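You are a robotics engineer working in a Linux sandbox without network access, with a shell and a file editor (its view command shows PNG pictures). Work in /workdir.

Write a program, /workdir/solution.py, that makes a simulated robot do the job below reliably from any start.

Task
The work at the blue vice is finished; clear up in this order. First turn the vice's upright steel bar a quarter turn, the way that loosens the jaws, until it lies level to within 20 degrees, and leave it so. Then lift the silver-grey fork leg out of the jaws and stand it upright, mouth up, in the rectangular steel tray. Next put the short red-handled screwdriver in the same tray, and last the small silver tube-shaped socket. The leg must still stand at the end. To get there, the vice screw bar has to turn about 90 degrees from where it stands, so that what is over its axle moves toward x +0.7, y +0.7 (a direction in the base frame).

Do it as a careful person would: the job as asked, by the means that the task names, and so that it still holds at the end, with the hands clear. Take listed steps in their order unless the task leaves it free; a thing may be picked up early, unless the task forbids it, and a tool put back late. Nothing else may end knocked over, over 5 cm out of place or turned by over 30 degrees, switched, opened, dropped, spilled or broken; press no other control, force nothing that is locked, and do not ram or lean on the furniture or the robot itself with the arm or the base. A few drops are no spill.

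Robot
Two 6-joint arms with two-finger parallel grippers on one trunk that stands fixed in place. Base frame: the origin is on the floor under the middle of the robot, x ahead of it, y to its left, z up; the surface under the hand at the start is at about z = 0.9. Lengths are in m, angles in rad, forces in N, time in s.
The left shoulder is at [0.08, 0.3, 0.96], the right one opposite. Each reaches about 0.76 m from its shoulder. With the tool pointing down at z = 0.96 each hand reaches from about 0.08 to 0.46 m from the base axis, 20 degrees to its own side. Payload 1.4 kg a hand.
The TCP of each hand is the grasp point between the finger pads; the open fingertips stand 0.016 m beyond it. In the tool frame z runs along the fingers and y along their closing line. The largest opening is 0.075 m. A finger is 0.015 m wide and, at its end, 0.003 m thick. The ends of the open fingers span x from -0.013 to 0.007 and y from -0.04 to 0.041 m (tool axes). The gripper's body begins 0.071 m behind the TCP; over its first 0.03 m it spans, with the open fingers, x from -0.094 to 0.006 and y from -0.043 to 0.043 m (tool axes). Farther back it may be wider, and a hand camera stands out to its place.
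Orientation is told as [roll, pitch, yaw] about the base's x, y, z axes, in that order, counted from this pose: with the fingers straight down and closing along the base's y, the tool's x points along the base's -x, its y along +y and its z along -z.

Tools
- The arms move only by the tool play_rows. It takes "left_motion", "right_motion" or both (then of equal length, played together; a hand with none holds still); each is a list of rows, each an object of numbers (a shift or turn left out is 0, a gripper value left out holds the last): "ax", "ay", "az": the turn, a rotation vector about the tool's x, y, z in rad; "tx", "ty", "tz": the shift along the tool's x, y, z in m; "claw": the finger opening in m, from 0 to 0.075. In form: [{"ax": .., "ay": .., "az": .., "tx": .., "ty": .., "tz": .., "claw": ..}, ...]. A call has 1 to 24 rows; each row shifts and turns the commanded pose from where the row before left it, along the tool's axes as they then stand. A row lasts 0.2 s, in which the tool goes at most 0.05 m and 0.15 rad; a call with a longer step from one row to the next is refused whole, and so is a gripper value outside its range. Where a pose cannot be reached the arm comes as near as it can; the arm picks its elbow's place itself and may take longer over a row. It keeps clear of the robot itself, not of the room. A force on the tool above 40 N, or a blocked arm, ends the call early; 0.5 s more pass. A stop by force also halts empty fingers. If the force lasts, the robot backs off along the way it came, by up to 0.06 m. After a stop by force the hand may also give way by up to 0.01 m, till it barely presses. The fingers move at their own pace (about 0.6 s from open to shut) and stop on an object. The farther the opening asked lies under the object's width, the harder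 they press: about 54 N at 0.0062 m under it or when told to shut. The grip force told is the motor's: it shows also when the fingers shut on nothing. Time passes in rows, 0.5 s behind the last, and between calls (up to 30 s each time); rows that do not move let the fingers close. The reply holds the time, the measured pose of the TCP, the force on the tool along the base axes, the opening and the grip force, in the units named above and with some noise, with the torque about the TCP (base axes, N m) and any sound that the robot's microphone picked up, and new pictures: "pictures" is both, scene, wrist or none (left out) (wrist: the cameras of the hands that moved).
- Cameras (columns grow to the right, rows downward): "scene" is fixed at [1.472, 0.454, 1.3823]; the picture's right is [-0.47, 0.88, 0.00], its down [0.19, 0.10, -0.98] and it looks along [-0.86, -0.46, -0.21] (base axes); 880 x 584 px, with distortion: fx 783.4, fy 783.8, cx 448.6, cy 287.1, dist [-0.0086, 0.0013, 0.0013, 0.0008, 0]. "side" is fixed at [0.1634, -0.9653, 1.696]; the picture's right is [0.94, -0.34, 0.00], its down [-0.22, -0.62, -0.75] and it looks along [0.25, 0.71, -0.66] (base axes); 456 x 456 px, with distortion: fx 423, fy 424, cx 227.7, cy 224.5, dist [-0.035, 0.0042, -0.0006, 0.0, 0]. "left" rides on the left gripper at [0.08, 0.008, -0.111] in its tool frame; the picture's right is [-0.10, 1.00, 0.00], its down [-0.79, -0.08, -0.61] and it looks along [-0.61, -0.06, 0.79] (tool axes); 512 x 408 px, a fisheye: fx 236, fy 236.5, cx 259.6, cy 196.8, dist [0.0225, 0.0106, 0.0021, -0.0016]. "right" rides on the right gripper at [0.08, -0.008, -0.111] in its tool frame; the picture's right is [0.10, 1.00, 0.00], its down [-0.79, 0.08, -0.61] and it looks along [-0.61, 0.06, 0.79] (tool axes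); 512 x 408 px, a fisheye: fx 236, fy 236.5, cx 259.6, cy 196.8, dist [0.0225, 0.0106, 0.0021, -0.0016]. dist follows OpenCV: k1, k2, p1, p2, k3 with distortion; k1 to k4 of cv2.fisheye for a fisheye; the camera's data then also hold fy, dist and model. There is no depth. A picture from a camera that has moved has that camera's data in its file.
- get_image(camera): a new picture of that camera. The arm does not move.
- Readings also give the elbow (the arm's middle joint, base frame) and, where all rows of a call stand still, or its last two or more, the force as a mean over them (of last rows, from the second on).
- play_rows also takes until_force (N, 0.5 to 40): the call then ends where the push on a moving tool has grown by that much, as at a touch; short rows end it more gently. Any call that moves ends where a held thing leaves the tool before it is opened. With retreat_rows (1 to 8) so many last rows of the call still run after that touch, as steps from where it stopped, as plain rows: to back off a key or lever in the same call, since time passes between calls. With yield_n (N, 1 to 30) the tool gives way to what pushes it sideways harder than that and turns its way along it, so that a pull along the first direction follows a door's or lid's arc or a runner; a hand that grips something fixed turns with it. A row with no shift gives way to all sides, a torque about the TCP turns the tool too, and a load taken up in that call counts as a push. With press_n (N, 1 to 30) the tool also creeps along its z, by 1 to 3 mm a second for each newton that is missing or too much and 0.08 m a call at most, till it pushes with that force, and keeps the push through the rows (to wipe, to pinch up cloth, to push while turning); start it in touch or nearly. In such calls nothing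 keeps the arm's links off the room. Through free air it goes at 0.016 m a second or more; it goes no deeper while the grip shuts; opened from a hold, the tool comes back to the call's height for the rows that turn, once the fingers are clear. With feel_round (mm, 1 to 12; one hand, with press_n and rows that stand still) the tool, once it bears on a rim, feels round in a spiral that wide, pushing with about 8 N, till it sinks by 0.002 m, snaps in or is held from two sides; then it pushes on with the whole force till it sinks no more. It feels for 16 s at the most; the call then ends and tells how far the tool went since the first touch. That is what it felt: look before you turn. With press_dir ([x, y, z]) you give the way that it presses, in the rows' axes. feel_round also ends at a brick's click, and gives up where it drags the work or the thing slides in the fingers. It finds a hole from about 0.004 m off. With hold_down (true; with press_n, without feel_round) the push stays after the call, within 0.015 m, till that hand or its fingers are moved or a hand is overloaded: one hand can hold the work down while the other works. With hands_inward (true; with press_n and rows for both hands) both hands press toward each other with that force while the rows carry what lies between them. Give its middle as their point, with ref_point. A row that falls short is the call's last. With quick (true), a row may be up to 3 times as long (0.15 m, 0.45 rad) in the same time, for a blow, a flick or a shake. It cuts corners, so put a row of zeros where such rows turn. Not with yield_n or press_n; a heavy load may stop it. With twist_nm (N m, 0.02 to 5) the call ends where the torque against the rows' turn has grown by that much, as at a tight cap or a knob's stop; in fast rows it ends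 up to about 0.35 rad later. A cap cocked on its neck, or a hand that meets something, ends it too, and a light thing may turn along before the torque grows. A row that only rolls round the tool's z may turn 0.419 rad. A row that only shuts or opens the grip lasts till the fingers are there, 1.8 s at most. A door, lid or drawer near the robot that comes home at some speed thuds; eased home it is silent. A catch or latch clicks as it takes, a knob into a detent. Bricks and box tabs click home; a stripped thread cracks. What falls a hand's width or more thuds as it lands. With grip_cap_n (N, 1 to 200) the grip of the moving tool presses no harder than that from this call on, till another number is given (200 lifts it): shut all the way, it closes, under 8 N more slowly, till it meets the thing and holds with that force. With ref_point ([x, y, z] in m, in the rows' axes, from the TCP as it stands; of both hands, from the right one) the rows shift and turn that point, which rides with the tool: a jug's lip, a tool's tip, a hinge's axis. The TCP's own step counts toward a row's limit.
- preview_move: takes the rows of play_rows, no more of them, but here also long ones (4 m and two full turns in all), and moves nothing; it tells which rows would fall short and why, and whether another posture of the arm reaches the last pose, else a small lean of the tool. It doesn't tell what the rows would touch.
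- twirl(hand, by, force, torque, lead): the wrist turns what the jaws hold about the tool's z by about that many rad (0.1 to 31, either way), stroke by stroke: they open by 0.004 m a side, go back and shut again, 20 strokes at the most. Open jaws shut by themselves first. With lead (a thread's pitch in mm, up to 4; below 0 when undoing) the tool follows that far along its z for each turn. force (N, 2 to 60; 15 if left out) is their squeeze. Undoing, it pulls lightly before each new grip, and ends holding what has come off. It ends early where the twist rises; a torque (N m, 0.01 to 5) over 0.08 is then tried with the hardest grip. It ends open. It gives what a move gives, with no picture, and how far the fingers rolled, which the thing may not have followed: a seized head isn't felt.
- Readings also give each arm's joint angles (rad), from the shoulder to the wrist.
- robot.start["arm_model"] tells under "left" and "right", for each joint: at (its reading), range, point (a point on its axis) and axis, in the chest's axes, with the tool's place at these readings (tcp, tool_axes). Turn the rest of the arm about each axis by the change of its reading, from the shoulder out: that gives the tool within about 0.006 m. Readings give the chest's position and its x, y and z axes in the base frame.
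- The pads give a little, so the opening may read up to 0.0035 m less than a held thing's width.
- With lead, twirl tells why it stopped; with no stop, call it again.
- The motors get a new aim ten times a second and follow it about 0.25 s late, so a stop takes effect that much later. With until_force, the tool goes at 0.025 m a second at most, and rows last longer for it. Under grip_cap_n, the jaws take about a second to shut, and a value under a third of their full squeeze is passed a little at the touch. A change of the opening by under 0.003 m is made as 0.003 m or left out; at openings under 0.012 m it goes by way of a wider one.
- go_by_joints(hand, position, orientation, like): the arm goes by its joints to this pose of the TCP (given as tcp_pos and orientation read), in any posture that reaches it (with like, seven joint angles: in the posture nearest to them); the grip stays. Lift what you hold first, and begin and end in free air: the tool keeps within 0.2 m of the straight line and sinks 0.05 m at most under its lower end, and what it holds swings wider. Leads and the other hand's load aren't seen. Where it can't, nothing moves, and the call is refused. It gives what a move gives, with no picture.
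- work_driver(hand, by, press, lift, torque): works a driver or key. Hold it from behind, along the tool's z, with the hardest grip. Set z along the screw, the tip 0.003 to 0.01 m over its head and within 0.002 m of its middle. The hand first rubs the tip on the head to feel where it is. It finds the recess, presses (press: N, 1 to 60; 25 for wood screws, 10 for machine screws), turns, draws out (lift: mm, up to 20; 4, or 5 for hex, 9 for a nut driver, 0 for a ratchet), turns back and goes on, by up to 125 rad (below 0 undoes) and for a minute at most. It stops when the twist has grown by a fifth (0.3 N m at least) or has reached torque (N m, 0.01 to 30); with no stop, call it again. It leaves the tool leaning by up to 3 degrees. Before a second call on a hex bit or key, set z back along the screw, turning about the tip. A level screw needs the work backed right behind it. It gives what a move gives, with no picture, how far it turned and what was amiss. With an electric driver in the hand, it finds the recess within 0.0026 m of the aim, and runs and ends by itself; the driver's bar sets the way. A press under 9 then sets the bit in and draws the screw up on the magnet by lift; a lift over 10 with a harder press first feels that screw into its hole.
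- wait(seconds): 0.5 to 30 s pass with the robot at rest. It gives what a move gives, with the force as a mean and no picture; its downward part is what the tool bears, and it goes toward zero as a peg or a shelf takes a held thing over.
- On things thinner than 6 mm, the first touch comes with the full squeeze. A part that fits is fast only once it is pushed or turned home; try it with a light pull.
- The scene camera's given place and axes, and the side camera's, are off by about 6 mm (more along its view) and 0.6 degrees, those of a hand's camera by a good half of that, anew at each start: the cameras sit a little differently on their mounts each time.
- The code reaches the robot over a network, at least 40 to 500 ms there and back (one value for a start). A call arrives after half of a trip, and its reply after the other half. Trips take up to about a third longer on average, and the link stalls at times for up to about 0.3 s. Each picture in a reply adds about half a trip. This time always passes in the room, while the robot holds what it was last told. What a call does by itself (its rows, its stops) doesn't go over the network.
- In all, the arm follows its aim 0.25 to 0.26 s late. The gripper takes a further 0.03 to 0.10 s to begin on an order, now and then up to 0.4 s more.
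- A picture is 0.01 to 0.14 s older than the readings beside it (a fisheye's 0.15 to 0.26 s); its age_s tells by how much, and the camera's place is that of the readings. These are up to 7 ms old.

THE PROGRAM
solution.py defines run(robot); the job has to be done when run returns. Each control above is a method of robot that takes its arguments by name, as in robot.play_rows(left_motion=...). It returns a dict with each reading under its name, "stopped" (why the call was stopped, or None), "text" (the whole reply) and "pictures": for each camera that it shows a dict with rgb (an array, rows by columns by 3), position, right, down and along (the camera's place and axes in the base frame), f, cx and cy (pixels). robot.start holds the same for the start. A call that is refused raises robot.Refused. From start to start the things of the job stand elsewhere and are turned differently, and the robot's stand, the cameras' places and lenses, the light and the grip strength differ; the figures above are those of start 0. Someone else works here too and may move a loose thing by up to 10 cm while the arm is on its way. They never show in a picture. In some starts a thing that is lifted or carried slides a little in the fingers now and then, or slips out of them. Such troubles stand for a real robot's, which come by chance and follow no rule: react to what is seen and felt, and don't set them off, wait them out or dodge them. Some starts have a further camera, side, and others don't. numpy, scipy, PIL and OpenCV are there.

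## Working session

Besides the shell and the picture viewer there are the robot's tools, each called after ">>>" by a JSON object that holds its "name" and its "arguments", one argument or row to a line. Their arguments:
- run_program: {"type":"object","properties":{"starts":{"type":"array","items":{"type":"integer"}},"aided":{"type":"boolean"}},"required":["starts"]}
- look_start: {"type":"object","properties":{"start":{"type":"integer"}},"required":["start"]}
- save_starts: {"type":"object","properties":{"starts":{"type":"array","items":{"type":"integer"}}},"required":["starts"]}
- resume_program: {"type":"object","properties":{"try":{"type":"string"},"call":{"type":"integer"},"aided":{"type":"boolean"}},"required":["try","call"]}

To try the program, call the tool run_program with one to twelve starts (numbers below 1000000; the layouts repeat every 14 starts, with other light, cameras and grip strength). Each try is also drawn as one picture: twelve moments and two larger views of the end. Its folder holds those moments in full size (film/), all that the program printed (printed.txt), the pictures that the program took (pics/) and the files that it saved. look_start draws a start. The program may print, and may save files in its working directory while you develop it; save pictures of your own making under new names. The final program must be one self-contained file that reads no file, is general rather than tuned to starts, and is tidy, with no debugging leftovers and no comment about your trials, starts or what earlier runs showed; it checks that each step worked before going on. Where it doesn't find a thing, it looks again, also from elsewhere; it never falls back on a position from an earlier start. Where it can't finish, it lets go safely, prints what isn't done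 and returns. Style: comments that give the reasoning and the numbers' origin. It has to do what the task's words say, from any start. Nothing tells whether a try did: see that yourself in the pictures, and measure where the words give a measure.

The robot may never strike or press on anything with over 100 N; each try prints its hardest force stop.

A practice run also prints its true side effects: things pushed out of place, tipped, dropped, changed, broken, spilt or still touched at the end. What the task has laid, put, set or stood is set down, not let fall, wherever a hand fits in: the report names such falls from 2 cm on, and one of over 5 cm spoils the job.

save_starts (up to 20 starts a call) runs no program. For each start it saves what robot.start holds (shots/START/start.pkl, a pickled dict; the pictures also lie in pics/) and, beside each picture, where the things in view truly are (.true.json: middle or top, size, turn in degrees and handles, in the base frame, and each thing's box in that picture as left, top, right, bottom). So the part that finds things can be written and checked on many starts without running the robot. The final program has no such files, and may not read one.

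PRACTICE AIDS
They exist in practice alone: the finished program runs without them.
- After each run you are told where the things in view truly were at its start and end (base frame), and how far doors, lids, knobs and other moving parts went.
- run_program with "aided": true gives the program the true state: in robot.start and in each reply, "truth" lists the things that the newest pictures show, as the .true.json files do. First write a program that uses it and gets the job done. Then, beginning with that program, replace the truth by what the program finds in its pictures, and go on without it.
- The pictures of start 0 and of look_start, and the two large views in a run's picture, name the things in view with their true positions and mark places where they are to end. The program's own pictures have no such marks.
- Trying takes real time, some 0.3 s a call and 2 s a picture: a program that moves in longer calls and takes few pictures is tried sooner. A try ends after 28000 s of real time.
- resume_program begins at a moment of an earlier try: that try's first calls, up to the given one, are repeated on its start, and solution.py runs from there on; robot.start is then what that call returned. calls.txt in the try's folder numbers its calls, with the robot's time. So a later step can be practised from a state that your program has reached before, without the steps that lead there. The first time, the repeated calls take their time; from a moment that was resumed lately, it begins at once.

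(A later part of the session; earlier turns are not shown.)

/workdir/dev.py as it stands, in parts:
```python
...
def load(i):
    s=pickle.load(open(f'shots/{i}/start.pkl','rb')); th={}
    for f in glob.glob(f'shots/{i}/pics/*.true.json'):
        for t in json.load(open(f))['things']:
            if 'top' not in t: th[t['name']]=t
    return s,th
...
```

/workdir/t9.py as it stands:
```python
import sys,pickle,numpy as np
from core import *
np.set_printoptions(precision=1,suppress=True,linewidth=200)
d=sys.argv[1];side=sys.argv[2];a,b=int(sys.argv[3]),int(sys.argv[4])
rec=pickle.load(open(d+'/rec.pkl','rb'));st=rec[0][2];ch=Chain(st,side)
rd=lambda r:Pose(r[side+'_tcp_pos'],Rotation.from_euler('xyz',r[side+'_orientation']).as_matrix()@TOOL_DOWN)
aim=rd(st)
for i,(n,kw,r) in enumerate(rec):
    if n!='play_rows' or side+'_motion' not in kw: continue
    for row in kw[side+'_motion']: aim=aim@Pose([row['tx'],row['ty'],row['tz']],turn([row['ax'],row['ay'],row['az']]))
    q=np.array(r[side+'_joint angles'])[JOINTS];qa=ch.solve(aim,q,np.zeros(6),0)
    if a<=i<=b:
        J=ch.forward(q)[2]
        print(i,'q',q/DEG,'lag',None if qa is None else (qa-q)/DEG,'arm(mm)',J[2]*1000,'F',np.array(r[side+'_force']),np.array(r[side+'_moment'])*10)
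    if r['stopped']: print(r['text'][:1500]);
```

```bash
cd /workdir && grep -h "STOP" runs/010*/dbg.txt | cut -c150-; python - <<'EOF'
import pickle,numpy as np,glob
for d in sorted(glob.glob('runs/0[01]*/rec.pkl')):
    rec=pickle.load(open(d,'rb'));t=0
    for i,(n,kw,r) in enumerate(rec):
        if 'time' not in r: continue
        if n=='play_rows' and (r['stopped'] or ('010' in d and 45<i<60)):
            rows=kw.get('left_motion') or kw.get('right_motion')
            print(d[5:16],i,'rows',len(rows),'extra t %.2f'%(r['time']-t-.2*len(rows)),'F',r['left_force'],r['left_moment'],(r['stopped'] or '')[:130])
        t=r['time']
EOF
python t9.py runs/010_start12 left 27 40 | head -12; ls runs/010_start12/
```

```text
he commanded pose is now the measured one {'stops so far': 1, 'stopped in row 5 (left hand)': 'the arm was blocked; the commanded pose is now the measured one'}
005_start1/ 88 rows 12 extra t 2.30 F [-3.8, 1.5, -1.3] [0.04, 0.08, -0.08] stopped in row 12 (left hand): the arm was blocked; the commanded pose is now the measured one
008_start1/ 14 rows 3 extra t 0.40 F [-6.3, -0.7, 2.3] [-0.04, 0.15, 0.23] stopped in row 3 (left hand): the force on the tool passed its limit at 41 N (the readings are from after the stop); the commanded
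008_start1/ 22 rows 2 extra t 1.10 F [-1.2, -0.8, -0.7] [-0.01, -0.05, 0.06] stopped in row 2 (left hand): the arm was blocked; the commanded pose is now the measured one
008_start1/ 39 rows 2 extra t 1.00 F [-1.6, 0.1, 1.4] [0.05, -0.04, 0.12] stopped in row 2 (left hand): the arm was blocked; the commanded pose is now the measured one
008_start1/ 45 rows 2 extra t 1.10 F [-0.4, 0.8, 0.3] [0.03, -0.09, 0.0] stopped in row 2 (left hand): the arm was blocked; the commanded pose is now the measured one
008_start4/ 14 rows 3 extra t 0.90 F [-1.5, -0.5, 1.0] [-0.03, 0.11, 0.07] stopped in row 3 (left hand): the force on the tool passed its limit at 40 N (the readings are from after the stop); the commanded
008_start4/ 23 rows 2 extra t 1.30 F [0.7, 0.7, -0.5] [-0.01, -0.03, -0.02] stopped in row 2 (left hand): the arm was blocked; the commanded pose is now the measured one
008_start4/ 35 rows 2 extra t 1.40 F [-0.4, 0.5, -0.4] [-0.04, -0.05, 0.01] stopped in row 2 (left hand): the arm was blocked; the commanded pose is now the measured one
008_start4/ 44 rows 2 extra t 1.40 F [0.8, 1.2, 0.6] [-0.03, -0.07, 0.02] stopped in row 2 (left hand): the arm was blocked; the commanded pose is now the measured one
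008_start6/ 14 rows 3 extra t 0.60 F [-7.1, -0.9, -0.2] [-0.01, 0.2, 0.27] stopped in row 3 (left hand): the force on the tool passed its limit at 40 N (the readings are from after the stop); the commanded
008_start6/ 26 rows 2 extra t 1.20 F [-1.5, 0.1, 0.7] [0.06, 0.07, 0.04] stopped in row 2 (left hand): the arm was blocked; the commanded pose is now the measured one
008_start6/ 42 rows 2 extra t 1.20 F [-1.6, -1.1, 0.8] [0.03, -0.01, 0.21] stopped in row 2 (left hand): the arm was blocked; the commanded pose is now the measured one
008_start6/ 48 rows 2 extra t 1.20 F [-1.5, -0.5, 0.1] [0.02, -0.03, 0.02] stopped in row 2 (left hand): the arm was blocked; the commanded pose is now the measured one
009_start11 14 rows 3 extra t 0.90 F [-8.5, -0.3, -1.0] [0.03, 0.06, 0.32] stopped in row 3 (left hand): the force on the tool passed its limit at 40 N (the readings are from after the stop); the commanded
009_start11 46 rows 1 extra t 1.40 F [-1.7, -0.6, 0.6] [0.08, 0.16, 0.06] stopped in row 1 (left hand): the arm was blocked; the commanded pose is now the measured one
009_start11 53 rows 18 extra t 1.40 F [0.0, -0.1, 0.5] [0.07, 0.06, -0.01] stopped in row 18 (left hand): the arm was blocked; the commanded pose is now the measured one
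009_start9/ 13 rows 3 extra t 0.90 F [-6.0, -0.1, 1.2] [-0.01, 0.16, 0.3] stopped in row 3 (left hand): the force on the tool passed its limit at 40 N (the readings are from after the stop); the commanded
009_start9/ 41 rows 1 extra t 1.40 F [-1.6, -0.8, -0.2] [-0.01, 0.09, 0.05] stopped in row 1 (left hand): the arm was blocked; the commanded pose is now the measured one
009_start9/ 47 rows 24 extra t 1.30 F [-0.9, -0.9, -0.1] [-0.01, 0.06, 0.04] stopped in row 24 (left hand): the arm was blocked; the commanded pose is now the measured one
009_start9/ 52 rows 24 extra t 1.30 F [-0.3, -0.9, 0.1] [0.03, -0.09, 0.03] stopped in row 24 (left hand): the arm was blocked; the commanded pose is now the measured one
009_start9/ 56 rows 24 extra t 1.30 F [-0.1, -0.3, 0.3] [0.05, 0.05, 0.02] stopped in row 24 (left hand): the arm was blocked; the commanded pose is now the measured one
009_start9/ 62 rows 24 extra t 1.40 F [-1.2, -0.6, -0.1] [-0.01, -0.08, 0.01] stopped in row 24 (left hand): the arm was blocked; the commanded pose is now the measured one
009_start9/ 71 rows 1 extra t 1.30 F [-0.5, -0.8, -0.2] [0.03, -0.05, 0.04] stopped in row 1 (left hand): the arm was blocked; the commanded pose is now the measured one
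010_start12 46 rows 7 extra t 2.20 F [9.3, -3.7, -1.6] [0.0, 0.14, -0.04] 
010_start12 47 rows 5 extra t 0.70 F [8.0, -4.0, -2.0] [0.05, 0.22, -0.05] 
010_start12 48 rows 10 extra t 0.70 F [-5.9, 1.8, -9.7] [-0.01, 0.03, -0.01] 
010_start12 49 rows 4 extra t 0.70 F [7.0, -3.2, -2.4] [0.04, 0.17, 0.02] 
010_start12 50 rows 5 extra t 0.70 F [15.9, -6.8, 2.4] [0.08, 0.23, 0.0] 
010_start12 51 rows 9 extra t 0.70 F [-4.4, 2.0, -10.6] [-0.05, 0.02, 0.0] 
010_start12 52 rows 4 extra t 0.70 F [11.5, -4.4, 2.1] [0.07, 0.21, -0.01] 
010_start12 53 rows 6 extra t 0.70 F [-15.5, 7.0, -16.7] [-0.05, -0.05, 0.06] 
010_start12 54 rows 5 extra t 0.70 F [4.2, -1.9, -1.8] [0.03, 0.22, 0.0] 
010_start12 55 rows 4 extra t 0.80 F [6.2, -2.7, -1.9] [0.03, 0.22, 0.03] 
010_start12 56 rows 9 extra t 0.70 F [-6.3, 2.4, -9.1] [-0.02, 0.04, -0.01] 
010_start12 57 rows 4 extra t 0.70 F [5.0, -0.8, -2.5] [0.03, 0.2, -0.03] 
010_start12 58 rows 7 extra t 0.80 F [-14.2, 6.9, -14.6] [-0.06, -0.01, 0.03] 
010_start12 59 rows 5 extra t 0.70 F [7.6, -2.8, -1.2] [0.06, 0.21, -0.01] 
010_start12 60 rows 5 extra t 1.20 F [-0.2, -0.2, 0.5] [0.04, 0.08, -0.03] stopped in row 5 (left hand): the arm was blocked; the commanded pose is now the measured one
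27 q [  4.3 -14.4 110.6  -3.   92.2   2. ] lag [ 0.   0.5 -0.7 -0.7 -0.2  0.2] arm(mm) [  -0.  -421.8 -487.4 -237.4    0.3    1.4] F [-3.7 -0.2 -2.3] [0.2 0.8 0.2]
28 q [  4.3 -14.4 110.6  -3.   92.2   2. ] lag [ 0.   0.5 -0.7 -0.7 -0.2  0.2] arm(mm) [  -0.  -421.8 -487.4 -237.4    0.3    1.4] F [-3.3  0.4 -1.8] [-0.2  1.2  0.1]
29 q [  4.2  -6.5 103.6  -3.8  92.2   2. ] lag [ 0.   1.2 -1.  -1.3 -0.3  0.2] arm(mm) [  -0.  -458.  -487.8 -237.3    0.3    1.4] F [-8.8 -0.4 -3.3] [ 0.2 -1.5  1.2]
30 q [  4.3  -6.1 102.5  -2.4  92.3   2.4] lag [-0.1  1.9 -0.9 -4.  -0.7 -0. ] arm(mm) [  -0.  -458.8 -486.7 -236.6    0.3    1.7] F [-13.1   0.6  -3.2] [-0.2 -1.1  3.1]
31 q [  4.3  -5.9 102.4  -2.6  92.5   2.5] lag [-0.2  2.5 -0.7 -6.5 -1.2 -0.4] arm(mm) [  -0.  -459.7 -486.8 -236.7    0.4    1.8] F [-15.7  -0.2  -1.7] [0.1 0.8 4.8]
32 q [  4.3  -5.8 102.3  -2.8  92.5   2.5] lag [-0.3  3.  -0.4 -8.7 -1.8 -0.7] arm(mm) [  -0.  -460.5 -487.1 -237.     0.3    1.8] F [-18.2  -1.9  -0.4] [-0.2  1.7  5.6]
33 q [  4.2  -5.4 102.3  -3.7  92.5   2.5] lag [-0.2  2.6 -0.4 -7.8 -1.8 -0.7] arm(mm) [  -0.  -463.1 -487.8 -237.5    0.3    1.8] F [-16.8   0.2   0.2] [-0.9  1.8  3.9]
34 q [ 4.2  1.7 80.1 25.4 92.8  3.1] lag [ -0.   -3.4  -5.5 -17.2  -0.3  -0.5] arm(mm) [  -0.  -458.3 -450.4 -216.6    1.7    1.6] F [ -8.2   0.7 -20.9] [-0.3 -1.7  1.5]
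37 q [ 4.3  1.6 78.  20.3 92.8  3.1] lag [ -0.1  -3.3  -3.4 -12.1  -0.3  -0.5] arm(mm) [  -0.  -466.6 -459.2 -229.2    1.     2. ] F [ -0.9  -0.7 -10.3] [-0.6  4.7  0.5]
38 q [ 4.3  1.6 77.9 20.2 92.8  3.1] lag [ -0.1  -3.3  -3.3 -12.1  -0.3  -0.5] arm(mm) [  -0.  -466.7 -459.3 -229.4    1.     2. ] F [ -1.1   0.3 -10.1] [-0.5  4.8  0.9]
40 q [23.  32.8 49.2 11.8 91.5  1.9] lag [ 0.3 -2.  -2.9 -9.3  0.1  0.3] arm(mm) [  -0.  -613.9 -471.  -236.9    0.2    1.4] F [-10.5   3.6 -11.1] [ 0.4  0.7 -0.3]
time: 132.7
calls.txt
dbg.txt
film
film.png
pics
printed.txt
rec.pkl
solution.py
v008_left.jpg
v008_right.jpg
v008_scene.jpg
v008_side.jpg
v010_left.jpg
v023_left.jpg
v023_right.jpg
v023_scene.jpg
v023_side.jpg
v026_left.jpg
v028_left.jpg
v039_left.jpg
v039_right.jpg
v039_scene.jpg
v039_side.jpg
v045_left.jpg
v045_right.jpg
v045_scene.jpg
v045_side.jpg
v080_left.jpg
v080_right.jpg
v080_scene.jpg
v080_side.jpg
v085_left.jpg
v085_right.jpg
v085_scene.jpg
v085_side.jpg
v090_left.jpg
v090_right.jpg
v090_scene.jpg
v090_side.jpg
v096_left.jpg
v096_right.jpg
v096_scene.jpg
v096_side.jpg
v102_left.jpg
v102_right.jpg
v102_scene.jpg
v102_side.jpg
```

View /workdir/runs/010_start12/v028_left.jpg

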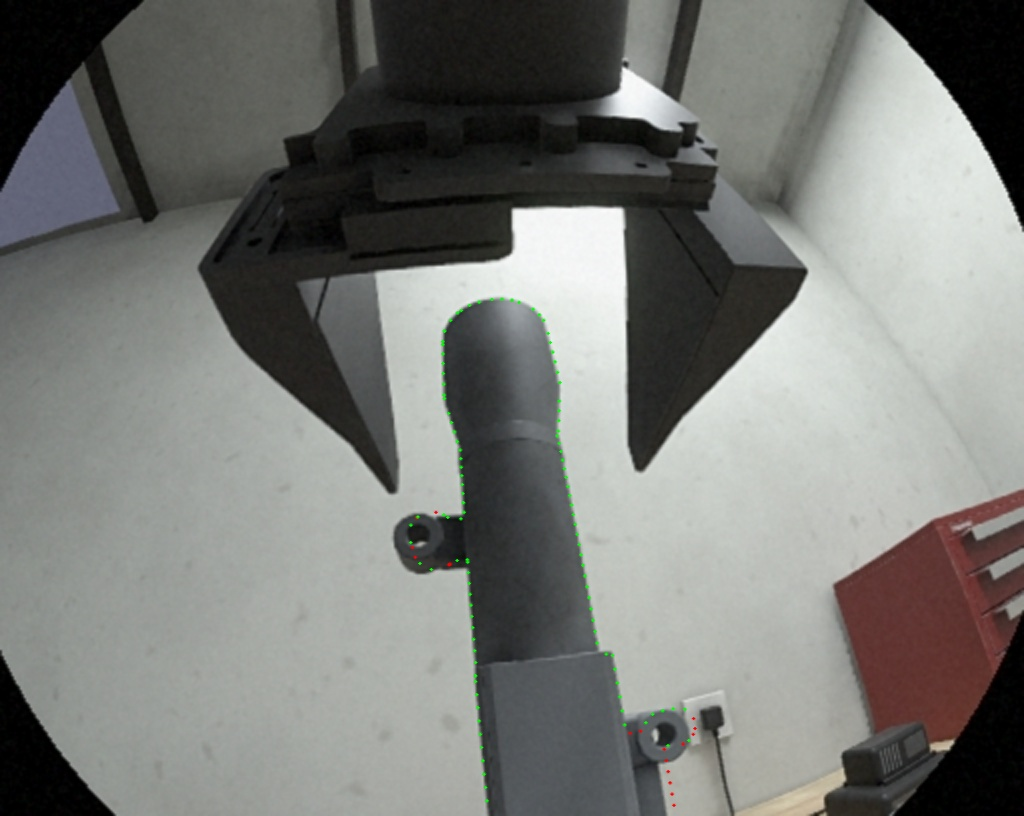

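```bash
cd /workdir && ls && cat build.sh && wc -l src/*.py && cat src/a_geometry.py
```

```text
base.py
build.sh
core.py
dbg.py
dev.py
errfit.py
errfit2.py
errfit3.py
exp1.py
exp2.py
exp3.py
exp4.py
fit0.py
lay.py
model0.py
mont.py
motion0.py
optmodel.py
optmodel2.py
pics
replay.py
runs
shots
show.sh
solution.py
src
start0
start1_model.txt
summ.py
t1.py
t2.py
t3.py
t4.py
t5.py
t6.py
t7.py
t8.py
t9.py
tmp
viz.py
#!/bin/bash
cd /workdir; cat src/[a-z]_*.py > core.py
if [ "$1" = final ]; then cp core.py solution.py; else cat core.py dbg.py > solution.py; fi
python -c "import ast;ast.parse(open('solution.py').read())"
  251 src/a_geometry.py
  175 src/b_vision.py
  155 src/c_arm.py
  216 src/d_sight.py
  142 src/e_motion.py
  237 src/f_job.py
 1176 total
"""Clear up at the vice: loosen it, stand the fork leg in the tray, put in screwdriver and socket.

The hands truly lie up to 6 degrees and 2 cm from where they are read, so nothing is aimed by the
readings alone.  Simple solid models of the things are fitted to the edges in the pictures, and one
Kalman filter turns these fits into the places of the things and the errors of arms and cameras.
Every step looks again just before it touches anything, and looks afterwards whether it worked.

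Units are m, rad and N; only the solid models are written in mm.
"""
import itertools

import cv2
import numpy as np
from scipy.spatial import ConvexHull
from scipy.spatial.transform import Rotation

BENCH = 0.9  # height of the work surface, from the robot's data
DEG = np.pi / 180
UP = np.array([0.0, 0.0, 1.0])
TOOL_DOWN = np.diag([-1.0, 1.0, -1.0])  # the tool's axes at roll = pitch = yaw = 0


class GiveUp(Exception):
    """The job can't be finished; the text tells why."""


# ------------------------------------------------------------------------------------- geometry

def turn(vector):
    """Rotation matrix of a rotation vector."""
    return cv2.Rodrigues(np.asarray(vector, float))[0]


def turn_vector(matrix):
    return Rotation.from_matrix(matrix).as_rotvec()


def norm(v):
    return np.linalg.norm(v, axis=-1)


def unit(v):
    return v / norm(v)[..., None]


def bearing(v):
    """Direction of a vector about the vertical."""
    return np.arctan2(v[1], v[0])


def wrap(angle, period=2 * np.pi):
    return (angle + period / 2) % period - period / 2


def tool_axes(heading, tilt, roll=0.0):
    """The fingers swung from straight down by tilt toward heading, then rolled about themselves."""
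    return turn([0, 0, heading]) @ turn([0, -tilt, 0]) @ TOOL_DOWN @ turn([0, 0, roll])


class Pose:
    """A place p with axes R (in columns)."""

    def __init__(self, p=(0, 0, 0), R=np.eye(3)):
        self.p, self.R = np.array(p, float), R

    def __matmul__(self, other):
        return Pose(self.outer(other.p), self.R @ other.R)

    def inverse(self):
        return Pose(-self.p @ self.R, self.R.T)

    def outer(self, points):
        return np.asarray(points, float) @ self.R.T + self.p

    def inner(self, points):
        return (np.asarray(points, float) - self.p) @ self.R

    def shifted(self, shift):
        return Pose(self.p + shift, self.R)

    def nudged(self, twist):
        """Shifted by twist[:3] and turned about its own origin by twist[3:], in outer axes."""
        return Pose(self.p + twist[:3], turn(twist[3:]) @ self.R)

    def twist_to(self, other):
        return np.r_[other.p - self.p, turn_vector(other.R @ self.R.T)]

    @property
    def yaw(self):
        return bearing(self.R[:, 0])

    @property
    def lean(self):
        return np.arccos(min(self.R[2, 2], 1.0))


def lever(offset):
    """Matrix that carries a twist over to a point at this offset."""
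    carried = np.eye(6)
    carried[:3, 3:] = np.cross(offset, np.eye(3))
    return carried


# --------------------------------------------------------------------------------- solid models

class Shape:
    """A solid made of convex parts, each a colour name with its corner points in mm."""

    def __init__(self, parts):
        self.colours = np.array([colour for colour, _ in parts] + ["none"])
        corners = np.concatenate([points for _, points in parts]) / 1000
        self.middle, self.size = (corners.min(0) + corners.max(0)) / 2, norm(np.ptp(corners, axis=0))
        self.planes, edges = [], []
        for part, (_, points) in enumerate(parts):
            hull = ConvexHull(points / 1000)
            faces = hull.equations
            self.planes.append(np.unique(faces.round(6), axis=0))
            for face, neighbours in enumerate(hull.neighbors):
                for corner, other in enumerate(neighbours):
                    if other > face and faces[face, :3] @ faces[other, :3] < 0.9999:
                        ends = hull.points[np.delete(hull.simplices[face], corner)]
                        edges.append(np.r_[part, ends.ravel(), faces[face], faces[other]])
        self.edges = np.array(edges)

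    def distance(self, points):
        """A lower bound of each point's distance from the solid."""
        return np.min([(points @ e[:, :3].T + e[:, 3]).max(-1) for e in self.planes], axis=0)

    def cast(self, eye, rays):
        """For each part and ray, the multiple of the ray at which it enters the part."""
        depth = np.empty((len(self.planes), len(rays)))
        for part, e in enumerate(self.planes):
            slope = rays @ e[:, :3].T + 1e-12
            at = -(e[:, :3] @ eye + e[:, 3]) / slope
            enter = np.where(slope < 0, at, -np.inf).max(1)
            leave = np.where(slope > 0, at, np.inf).min(1)
            depth[part] = np.where((enter < leave) & (enter > 0), enter, np.inf)
        return depth

    def outline(self, eye, spacing):
        """Points on the visible outlines, spacing rad apart: place, normal, colour in and out."""
        edges = self.edges
        edges = edges[(edges[:, 7:11] @ np.r_[eye, 1]) * (edges[:, 11:] @ np.r_[eye, 1]) < 0]
        lengths = norm(unit(edges[:, 1:4] - eye) - unit(edges[:, 4:7] - eye)) / spacing
        marks = np.r_[0, np.cumsum(lengths)]
        steps = np.arange(0.5, marks[-1])
        index = np.searchsorted(marks, steps) - 1
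        edges, share = edges[index], (steps - marks[index]) / lengths[index]
        part, along = edges[:, 0].astype(int), edges[:, 4:7] - edges[:, 1:4]
        points = edges[:, 1:4] + along * share[:, None]
        normals = unit(np.cross(along, points - eye))
        normals *= np.sign((normals * (edges[:, 7:10] + edges[:, 11:14])).sum(1))[:, None]
        # An edge shows if a ray just inside it meets its own part first and one just outside it
        # meets another colour, no nearer (4 mm allow for parts that touch).
        reach = norm(points - eye)
        aside = normals * reach[:, None] * spacing / 6
        within, without = (self.cast(eye, points - eye + s * aside) for s in (-1, 1))
        behind = self.colours[np.where(np.isfinite(without.min(0)), without.argmin(0), -1)]
        shows = (np.isfinite(within.min(0)) & (within.argmin(0) == part)
                 & (behind != self.colours[part]) & (without.min(0) > 1 - 0.004 / reach))
        return points[shows], normals[shows], self.colours[part][shows], behind[shows]


def box(xs, ys, zs):
    return np.array(list(itertools.product(xs, ys, zs)), float)


def prism(profile, half_width):
    """An (x, z) profile drawn out along y."""
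    return np.array([[x, y, z] for x, z in profile for y in (-half_width, half_width)], float)


def slab(outline, bottom, top):
    return np.array([[x, y, z] for x, y in outline for z in (bottom, top)], float)


def lathe(profile, sides=20):
    """A (z, radius) profile spun about z."""
    angles = np.arange(sides) * 2 * np.pi / sides
    return np.array([[r * np.cos(a), r * np.sin(a), z] for z, r in profile for a in angles])


def lathe_x(profile, sides=14):
    return lathe(profile, sides)[:, [2, 0, 1]]


def padded(points, radius):
    """Corner points grown by a radius, which bevels the edges."""
    ways = np.array([way for way in itertools.product((-1, 0, 1), repeat=3) if np.abs(way).sum() in (1, 2)])
    return (points[:, None] + radius * unit(ways)).reshape(-1, 3)


def rounded(half_x, half_y, radius, steps=7):
    """Outline of a rectangle with round corners."""
    quarter = np.linspace(0, np.pi / 2, steps)
    return np.array([[sx * (half_x - radius + radius * np.cos(a)),
                      sy * (half_y - radius + radius * np.sin(a))]
                     for sx in (-1, 1) for sy in (-1, 1) for a in quarter])


# All sizes are those of the things themselves, measured in calibrated pictures.
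# Vice: the origin is on the bench under the clamped leg, x runs from the bar into the bench.
VICE = Shape([
    ("blue", slab(rounded(63.5, 83.8, 18.5, 4) + [76.8, 0], 0, 13)),
    ("blue", padded(box((36.5, 128.4), (-34, 34), (13, 63.7)), 7)),
    ("blue", padded(prism([(36.5, 63.7), (72, 63.7), (49.6, 118), (36.5, 118)], 34), 7)),
    ("blue", padded(prism([(-30, 33), (-70.7, 33), (-70.7, 64.6), (-48.5, 121), (-30, 121)], 33), 4)),
    ("blue", box((26.7, 44), (-70.6, 70.6), (98, 123.7))),
    ("blue", box((-44, -26.7), (-70.6, 70.6), (98, 123.7))),
    ("steel", box((19, 26.7), (-71, 71), (101, 123.8))),
    ("steel", box((-26.7, -19), (-71, 71), (101, 123.8))),
    ("steel", box((-30, 36), (-21.6, 21.6), (28, 62))),
    ("steel", lathe_x([(-104, 14.5), (-71, 14.5)]) + [0, 0, 46])])
JAW_TOP = 0.124
SLIDE_TOP = 0.062  # the clamped leg stands on the vice's slide
AXLE = np.array([-0.093, 0.0, 0.046])  # middle of the bar, in the vice's frame

BAR = Shape([("steel", lathe([(s * 14, 4.7), (s * 73, 4.7)], 12)) for s in (-1, 1)]
            + [("steel", lathe([(s * 71, 4.7), (s * 75, 6.2), (s * 83, 1)], 12)) for s in (-1, 1)])

# Leg: the origin is the grip point, on the round tube between the upper lug and the flare.
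GRIP_HEIGHT = 0.250
LEG = Shape([("steel", part - [0, 0, 1000 * GRIP_HEIGHT]) for part in (
    slab(rounded(19.4, 19.4, 4.2, 2), 0, 181),
    lathe([(181, 19), (264, 19)], 24),
    lathe([(264, 19), (291, 24.5), (324, 24.5)], 24),
    lathe_x([(-7, 7.8), (7, 7.8)]) + [0, 30, 227.3],
    lathe_x([(-7, 5.8), (7, 5.8)]) + [0, -38, 92.5],
    lathe_x([(-7, 5.8), (7, 5.8)]) + [0, -38, 156],
    box((-4, 4), (0, 31), (221.4, 233.4)),
    box((-4, 4), (-33.6, 0), (92.5, 156.7)))])

# Tray: only the rim's outer edge is modelled; the origin is on the bench, x is the short way.
TRAY_RIM, TRAY_FLOOR = np.array([0.1025, 0.1405]), np.array([0.0765, 0.1145])  # half sizes
TRAY_CORNER, FLOOR_HEIGHT, RIM_HEIGHT = 0.035, 0.004, 0.033
TRAY = Shape([("grey", 1000 * slab(rounded(*TRAY_RIM, TRAY_CORNER), RIM_HEIGHT - 0.002, RIM_HEIGHT))])

# Screwdriver: the origin is in the middle of the handle, x runs to the tip.
DRIVER = Shape([("red", lathe_x([(-28, 6), (-25, 10.5), (-19, 12), (0, 12), (14, 9)])),
                ("red", lathe_x([(14, 9), (22, 10.5), (28, 8)])),
                ("steel", lathe_x([(28, 2.5), (82, 2.5)], 8))])

# Socket: the origin is in its middle.  Its side mirrors the bench; the rim and hole show best.
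SOCKET = Shape([("steel", lathe([(-16, 11.5), (15, 11.5)])),
                ("grey", lathe([(15, 11.5), (16, 11.5)])),
                ("dark", lathe([(16, 8.5), (16.2, 8.5)]))])

# The wide open fingers in the tool's frame, as cross-sections at the tip and 24 and 51 mm from it.
FINGER_SECTIONS = [box((-5.5, 7), (37.5, 40.6), [16]), box((-18, 7), (37.5, 45.5), [-8]),
                   box((-39, 7), (37.5, 56.3), [-35])]
FINGERS = Shape([("dark", np.concatenate(FINGER_SECTIONS[i:i + 2]) * [1, s, 1]) for i in (0, 1) for s in (-1, 1)])
```

```bash
cd /workdir && cat src/e_motion.py src/f_job.py
```

```text
# --------------------------------------------------------------------------------------- motion

OPEN = 0.075
STRAIGHT_ELBOW = 0.24  # the elbow's reading with the arm stretched out
FAST, SLOW, CREEP = 0.035, 0.012, 0.004  # m per row of 0.2 s; a row turns 3.5 rad per m of that
STIFFNESS = np.array([80, 80, 80, 10, 10, 10])  # N m per rad, from the joints' sag under a weight


class Arm:
    """One arm: its readings, the pose that it was last told, and moves in true coordinates."""

    def __init__(self, robot, side, belief):
        self.robot, self.side, self.belief = robot, side, belief
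        self.chain = Chain(robot.start, side)
        self.foot = self.chain.points[0]
        belief.add_arm(self)
        self.q = np.array(robot.start[side + "_joint angles"])[JOINTS]
        self.read(robot.start)
        self.aim = self.reading
        self.load = 0.0  # the weight that the aims allow for

    def read(self, reply):
        q = np.array(reply[self.side + "_joint angles"])[JOINTS]
        # The posture's error is a new one after about a radian of the joints' travel.
        self.belief.fade(self.side, np.exp(-norm(q - self.q)), Belief.POSTURE_ERROR)
        self.q = q
        axes = Rotation.from_euler("xyz", reply[self.side + "_orientation"]).as_matrix() @ TOOL_DOWN
        self.reading = Pose(reply[self.side + "_tcp_pos"], axes)
        self.opening = reply[self.side + "_grip_width"]
        self.force = np.array(reply[self.side + "_force"])

    @property
    def pose(self):
        return self.true_pose(self.q)

    def true_pose(self, q):
        errors = self.belief[self.side + " arm"]
        return self.chain.forward(q + errors[:6])[0].shifted(errors[6:]).nudged(self.belief[self.side])

    def balls(self, q, opening=None):
        errors = self.belief[self.side + " arm"]
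        centres, radii = self.chain.balls(q + errors[:6], self.opening if opening is None else opening)
        return centres + errors[6:] + self.belief[self.side][:3], radii

    def joints_for(self, pose, near=None, bend=0.1):
        """Readings at which the tool truly has this pose with the elbow bent so much, or None."""
        errors = self.belief[self.side + " arm"]
        if near is None:  # a middling posture, facing the target
            near = np.array([-bearing(pose.p - self.foot), 0.3, 1.4, 0.3, np.pi / 2, 0.0])
        q = self.chain.solve(pose.nudged(-self.belief[self.side]).shifted(-errors[6:]), near, errors[:6])
        return q if q is not None and q[2] > STRAIGHT_ELBOW + bend else None

    def line(self, poses, start=None):
        """Joint path along straight lines through these poses, or None if it leaves the reach."""
        path = [self.q if start is None else start]
        here = self.true_pose(path[0])
        for pose in poses:
            twist = here.twist_to(pose)
            steps = int(max(norm(twist[:3]) / 0.02, norm(twist[3:]) / 0.1)) + 1
            for step in range(1, steps + 1):
                path.append(self.joints_for(here.nudged(twist * step / steps), path[-1]))
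                if path[-1] is None:
                    return None
            here = pose
        return path

    def spare_reach(self, points, axes):
        """How much longer the arm is than it has to be for the tool to have these poses.

        By the arm's model the last two axes cross at (-44, 0, -166) mm in the tool's frame, 75 mm
        from the forearm's end, and the two long links span 512 mm with the elbow just bent.
        """
        wrist = points + axes @ [-0.044, 0, -0.166] - self.foot - self.belief[self.side + " arm"][6:]
        out = unit(wrist * [1, 1, 0])
        link = unit(out * (out @ axes[:, 2])[..., None] + axes[2, 2] * UP)
        return 0.512 - norm(wrist - 0.075 * link - 0.02 * out - 0.041 * UP)

    def aim_for(self, q, load):
        """The aim at which the soft joints stand at q while the hand bears this weight."""
        return self.chain.forward(q + load * self.chain.forward(q)[2][2] / STIFFNESS)[0]

    def follow(self, path, speed, load=None, **options):
        """Take up a new load, if one is given, and play a joint path; eased, so that nothing swings."""
        if path is None:
            raise GiveUp(f"the {self.side} arm can't reach where it has to go")
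        first = np.r_[path[0], self.load]
        self.load = self.load if load is None else load
        states = np.array([first] + [np.r_[q, self.load] for q in path])
        aims = [self.aim_for(state[:6], state[6]) for state in states]
        twists = np.array([a.twist_to(b) for a, b in zip(aims, aims[1:])])
        marks = np.r_[0, np.cumsum(np.maximum(norm(twists[:, :3]), norm(twists[:, 3:]) / 3.5) + 1e-9)]
        count = int(marks[-1] / speed) + 3
        steps = np.minimum(np.minimum(np.arange(count) + 1, count - np.arange(count)), 3)
        along = np.cumsum(steps) / steps.sum()
        states = np.transpose([np.interp(along * marks[-1], marks, column) for column in states.T])
        # The last aim lies a little off the path's beginning; that gap is closed on the way.
        gap = aims[0].twist_to(self.aim)
        return self.play([self.aim_for(state[:6], state[6]).nudged(gap * (1 - share))
                          for state, share in zip(states, along)], **options)

    def move(self, *poses, speed=SLOW, **options):
        return self.follow(self.line(poses), speed, **options)

    def play(self, aims, claw=None, **options):
        """Send these aims as rows; False if the robot stopped or fell short on the way."""
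        for first in range(0, len(aims), 24):
            rows = []
            for aim in aims[first:first + 24]:
                step = (self.aim.twist_to(aim).reshape(2, 3) @ self.aim.R).ravel()
                rows.append(dict(zip(("tx", "ty", "tz", "ax", "ay", "az"), map(float, step))))
                if claw is not None:
                    rows[-1]["claw"] = float(claw)
                self.aim = aim
            self.reply = self.robot.play_rows(**{self.side + "_motion": rows}, **options)
            self.read(self.reply)
            if self.reply["stopped"] or any("out of reach" in key for key in self.reply):
                self.aim, self.load = self.reading, 0.0  # the robot now aims at where it is
                return False
        return True

    def rest(self, **options):
        """Stand still till the readings do too, so that a picture belongs to them."""
        for _ in range(4):
            before = self.reading
            self.play([self.aim], **options)
            if norm(before.twist_to(self.reading) * [1, 1, 1, 0.2, 0.2, 0.2]) < 0.002:
                break
        return self.reply

    def settle(self, pose, within=0.002):
        """Friction leaves the tool short of its aim: aim past by what is missing, a few times."""
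        for _ in range(3):
            miss = self.pose.twist_to(pose)
            if norm(miss[:3]) < within and norm(miss[3:]) < 1.2 * DEG:
                break
            miss *= min(1, 0.015 / norm(miss[:3]), 0.08 / norm(miss[3:]))
            self.play([self.aim.nudged(miss / 2), self.aim.nudged(miss), self.aim.nudged(miss)])

    def grip(self, opening, **options):
        self.play([self.aim], claw=opening, **options)


# -------------------------------------------------------------------------------------- the job

LEVEL = 90 * DEG
LEG_WIDTH, LEG_WEIGHT = 0.038, 6.0
FLEX = np.r_[np.array([0, 0.3, 0.4, 0.7, 0.2, 0.2]) * DEG, 0, 0, 0]  # unread bending under that weight


def level_way(heading):
    return np.array([np.cos(heading), np.sin(heading), 0])


def floor_grid(margin):
    """Points of the tray's floor in its frame, some 15 mm apart and this far from its edge."""
    xs, ys = (np.linspace(-half, half, int(2 * half / 0.015) + 2) for half in TRAY_FLOOR - margin)
    return box(xs, ys, [FLOOR_HEIGHT])


class Job:
    def __init__(self, robot):
        self.belief = Belief()
        self.arms = [Arm(robot, side, self.belief) for side in ("left", "right")]
        self.sight = Sight(robot, self.belief)
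        self.cameras = self.sight.fixed + [arm.side for arm in self.arms]

    def where(self, name):
        return self.belief.pose(name)

    def other(self, arm):
        return self.arms[arm is self.arms[0]]

    # ---- looking

    def look(self, cameras):
        """Take pictures and refine all that is known; gives them, and the fits by thing."""
        pictures = [self.sight.take(camera) for camera in cameras]
        fits = {name: [] for name in SHAPES}
        for picture in pictures:
            arm = self.belief.arms.get(picture.camera)
            if arm and arm.opening > OPEN - 0.001:
                self.sight.calibrate(picture)
            for name in SHAPES:
                if name in self.belief.frames:
                    fits[name].append(self.sight.track(picture, name))
        return pictures, fits

    # ---- keeping clear

    def gaps(self, centres, radii, ignore=()):
        """How far each of these balls is from the bench and from all known things."""
        gaps = [np.full(centres.shape[:-1], 1.0)]
        if "vice" in self.belief.frames and "bench" not in ignore:
            local = self.where("vice").inner(centres)
            gaps.append(np.hypot(np.maximum(-local[..., 0], 0), np.maximum(local[..., 2], 0)))
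        for name in set(SHAPES) & set(self.belief.frames) - set(ignore):
            local = self.where(name).inner(centres)
            if name == "tray":  # its wall, 22 mm from foot to rim
                gaps.append(np.hypot(np.maximum(np.abs(beyond_rim(local) + 0.011) - 0.011, 0),
                                     np.maximum(local[..., 2] - RIM_HEIGHT, 0)))
            else:
                gaps.append(SHAPES[name].distance(local))
        return np.min(gaps, axis=0) - radii

    def clearance(self, arm, path, opening, ignore=()):
        """The least gap between the arm and anything known along a joint path."""
        centres, radii = (np.array(part) for part in zip(*(arm.balls(q, opening) for q in path)))
        return self.gaps(centres, radii, ignore).min()

    def drawn_back(self, arm, heading, tilt=35 * DEG):
        """A pose close to the arm's own foot, well above the bench and short of the vice."""
        return Pose(arm.foot * [1, 1, 0] + 0.19 * level_way(heading) + (BENCH + 0.2) * UP, tool_axes(heading, tilt))

    def travel(self, arm, pose, claw=OPEN):
        """Go to a pose by the joints: straight if that is clear, else by way of the arm's foot."""
        goal = arm.joints_for(pose)
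        if goal is None:
            raise GiveUp(f"the {arm.side} arm can't reach where it has to go")
        out, back = (arm.joints_for(self.drawn_back(arm, -q[0])) for q in (arm.q, goal))
        routes = []
        for stops in ([], [out], [back], [out, back]):
            stops = [arm.q] + stops + [goal]
            path = np.concatenate([np.linspace(a, b, int(np.abs(b - a).max() / 0.04) + 2)
                                   for a, b in zip(stops, stops[1:])])
            routes.append((min(self.clearance(arm, path, OPEN), 0.03) - 0.002 * len(stops), path))
        if not arm.follow(max(routes, key=lambda route: route[0])[1], FAST, claw=claw):
            raise GiveUp(f"the {arm.side} arm was stopped on its way")

    def watch(self, arm, point):
        """Draw the arm back with its camera toward a point."""
        self.travel(arm, self.drawn_back(arm, np.clip(bearing(point - arm.foot), -0.9, 0.9)))

    # ---- getting ready

    def get_ready(self):
        for arm in self.arms:
            # The hands may start low in front of the bench: back first, then up.
            heading = bearing(arm.pose.p - arm.foot)
            back = self.drawn_back(arm, heading)
            low = Pose([back.p[0], back.p[1], arm.pose.p[2] + 0.02], arm.pose.R)
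            arm.move(low, Pose([back.p[0], back.p[1], max(low.p[2], BENCH + 0.1)], low.R), speed=FAST)
            self.travel(arm, self.drawn_back(arm, 0.0))
        pictures, _ = self.look(self.cameras)
        for name in ("vice", "tray", "screwdriver", "socket"):
            if not self.sight.discover(pictures, name):
                raise GiveUp(f"no {name}")
        for picture in pictures:
            for name in ("leg", "bar"):
                self.sight.track(picture, name)

    # ---- the bar

    def bar_angle(self):
        """How far the bar has gone from upright with its top toward the vice's left (-30 to 150 degrees)."""
        way = self.where("bar").R[:, 2] @ self.where("vice").R
        return wrap(np.arctan2(way[1], way[2]) - 60 * DEG, np.pi) + 60 * DEG

    def pusher(self, arm, side, angle, gap=0.0):
        """The shut fingers behind the bar's upper end, which leans so far to that side (1: left)."""
        vice = self.where("vice")
        along = np.array([0, side * np.sin(angle), np.cos(angle)])
        ahead = np.array([0, side * np.cos(angle), -np.sin(angle)])
        # From the TCP to the bar's middle: first the fingers' flank pushes, at last their underside.
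        touch = 0.012 - 0.005 * np.sin(angle) ** 2
        # The jaw's body is 18 mm behind the bar, so the tips reach well over it only once beside that.
        depth = np.interp(angle, (55 * DEG, LEVEL), (-0.001, 0.007))
        point = vice.outer(AXLE + [depth, 0, 0] + 0.068 * along - (touch + gap) * ahead)
        return Pose(point, tool_axes(bearing(vice.outer(AXLE) - arm.foot), 50 * DEG))

    def loosen_vice(self):
        """Push the bar's top to the left: anticlockwise, seen from the front, undoes the screw."""
        arm = min(self.arms, key=lambda arm: abs(self.where("vice").inner(arm.foot)[1]))
        lag = 9 * DEG  # the soft arm trails by 11 mm under the bar's 4 N
        for _ in range(4):
            # Should it ever be past level, the other end is the upper one and goes to the right.
            side = 1 if self.bar_angle() < LEVEL else -1
            angle = LEVEL - abs(self.bar_angle() - LEVEL)
            if angle > LEVEL - 8 * DEG:
                return
            start = self.pusher(arm, side, angle, 0.018)
            self.travel(arm, start.shifted(-0.05 * start.R[:, 2]))
            self.look([arm.side])
            arm.grip(0)
            arm.move(self.pusher(arm, side, angle, 0.018))
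            arm.settle(self.pusher(arm, side, angle, 0.018))
            arm.move(*[self.pusher(arm, side, a) for a in np.linspace(angle, LEVEL + lag, 12)], speed=CREEP)
            arm.rest()
            off = arm.pose.shifted(0.02 * UP)
            arm.move(off, off.shifted(-0.08 * off.R[:, 2]))
            self.watch(arm, self.where("vice").p)
            if not self.sight.discover(self.look(self.cameras)[0], "bar"):
                raise GiveUp("the bar can't be seen")
        raise GiveUp("the bar doesn't come level")

    # ---- the leg

    def level_grip(self, arm, point):
        """The hand level and pointing away from its arm's foot, the leg's axis 3 mm short of the TCP."""
        heading = bearing(point - arm.foot)
        return Pose(point + 0.003 * level_way(heading), tool_axes(heading, LEVEL))

    def leg_spot(self, arm):
        """Where this arm best stands the leg, in the tray's frame: out of the way of the small things."""
        tray = self.where("tray")
        foot = min((arm.foot for arm in self.arms), key=lambda foot: norm(foot - self.where("screwdriver").p))
        for spot in sorted(floor_grid(0.04), key=lambda spot: -norm(tray.outer(spot) - foot)):
            above = tray.outer(spot) + (GRIP_HEIGHT + 0.05) * UP
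            if arm.joints_for(self.level_grip(arm, above), bend=0.5) is not None:
                return spot
        return None

    def upright(self, arm, foot):
        """The hand's pose that holds the leg plumb with its foot at this point."""
        grip = self.level_grip(arm, foot + GRIP_HEIGHT * UP)
        held = arm.pose.inverse() @ self.where("leg")
        lean = np.cross((grip @ held).R[:, 2], UP)
        return Pose(foot + GRIP_HEIGHT * UP, turn(lean) @ grip.R @ held.R) @ held.inverse()

    def foot(self):
        return self.where("leg").outer(-GRIP_HEIGHT * UP)

    def stand_leg(self):
        arms = [arm for arm in self.arms if self.leg_spot(arm) is not None
                and arm.joints_for(self.level_grip(arm, self.where("leg").p + 0.09 * UP), bend=0.3) is not None]
        arm = min(arms, key=lambda arm: norm(arm.foot - self.where("leg").p))
        self.watch(self.other(arm), self.where("tray").p)

        def grip(back):
            pose = self.level_grip(arm, self.where("leg").p)
            return pose.shifted(-back * pose.R[:, 2])

        self.travel(arm, grip(0.09))
        self.look([arm.side])
        arm.move(grip(0.04))
        self.look([arm.side])
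        arm.move(grip(0), speed=CREEP)
        arm.settle(grip(0))
        arm.grip(0)
        lifted = arm.pose.shifted(0.085 * UP)
        self.belief.place("leg", arm.pose.inverse() @ self.where("leg"), spread(0.002, 1.5 * DEG), arm.side)
        self.belief.loosen(arm.side + " arm", FLEX)
        arm.move(lifted, speed=0.0072, load=LEG_WEIGHT)
        self.look(self.cameras)
        spot = self.leg_spot(arm)
        beside = self.where("vice").outer([0.03, -0.135, SLIDE_TOP + 0.085])
        arm.move(self.upright(arm, beside), self.upright(arm, self.where("tray").outer(spot) + 0.06 * UP))
        self.belief.loosen("leg", spread(0.001, 1 * DEG))
        self.look(self.cameras)
        for k in range(30):
            arm.move(self.upright(arm, self.where("tray").outer(spot) + (0.06 + [0.003, -0.003, 0.01, 0.0, -0.01][k % 5]) * UP), speed=CREEP)
        arm.move(self.upright(arm, self.where("tray").outer(spot) + 0.02 * UP), speed=CREEP)
        self.look(self.cameras)
        arm.move(self.upright(arm, self.where("tray").outer(spot) - 0.01 * UP), speed=CREEP / 2)
        self.look(self.cameras)
        arm.move(load=0)
        self.belief.loosen(arm.side + " arm", FLEX)
        self.belief.loosen("leg", spread(0.001, 1 * DEG))
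        self.look(self.cameras)
        self.belief.place("leg", Pose(self.foot() * [1, 1, 0] + (BENCH + FLOOR_HEIGHT + GRIP_HEIGHT) * UP,
                                      turn([0, 0, self.where("leg").yaw])), on_bench(0.003, 3 * DEG))
        arm.play([arm.aim] * 3, claw=0.044)
        arm.grip(OPEN)
        self.look(self.cameras)
        off = arm.pose.shifted(0.008 * UP)
        arm.move(off, off.shifted(-0.09 * off.R[:, 2]))
        self.watch(arm, self.where("tray").p)
        self.look(self.cameras)


def run(robot):
    job = Job(robot)
    try:
        job.get_ready()
        job.loosen_vice()
        job.stand_leg()
    except (GiveUp, robot.Refused) as why:
        print("Not done:", why)
```

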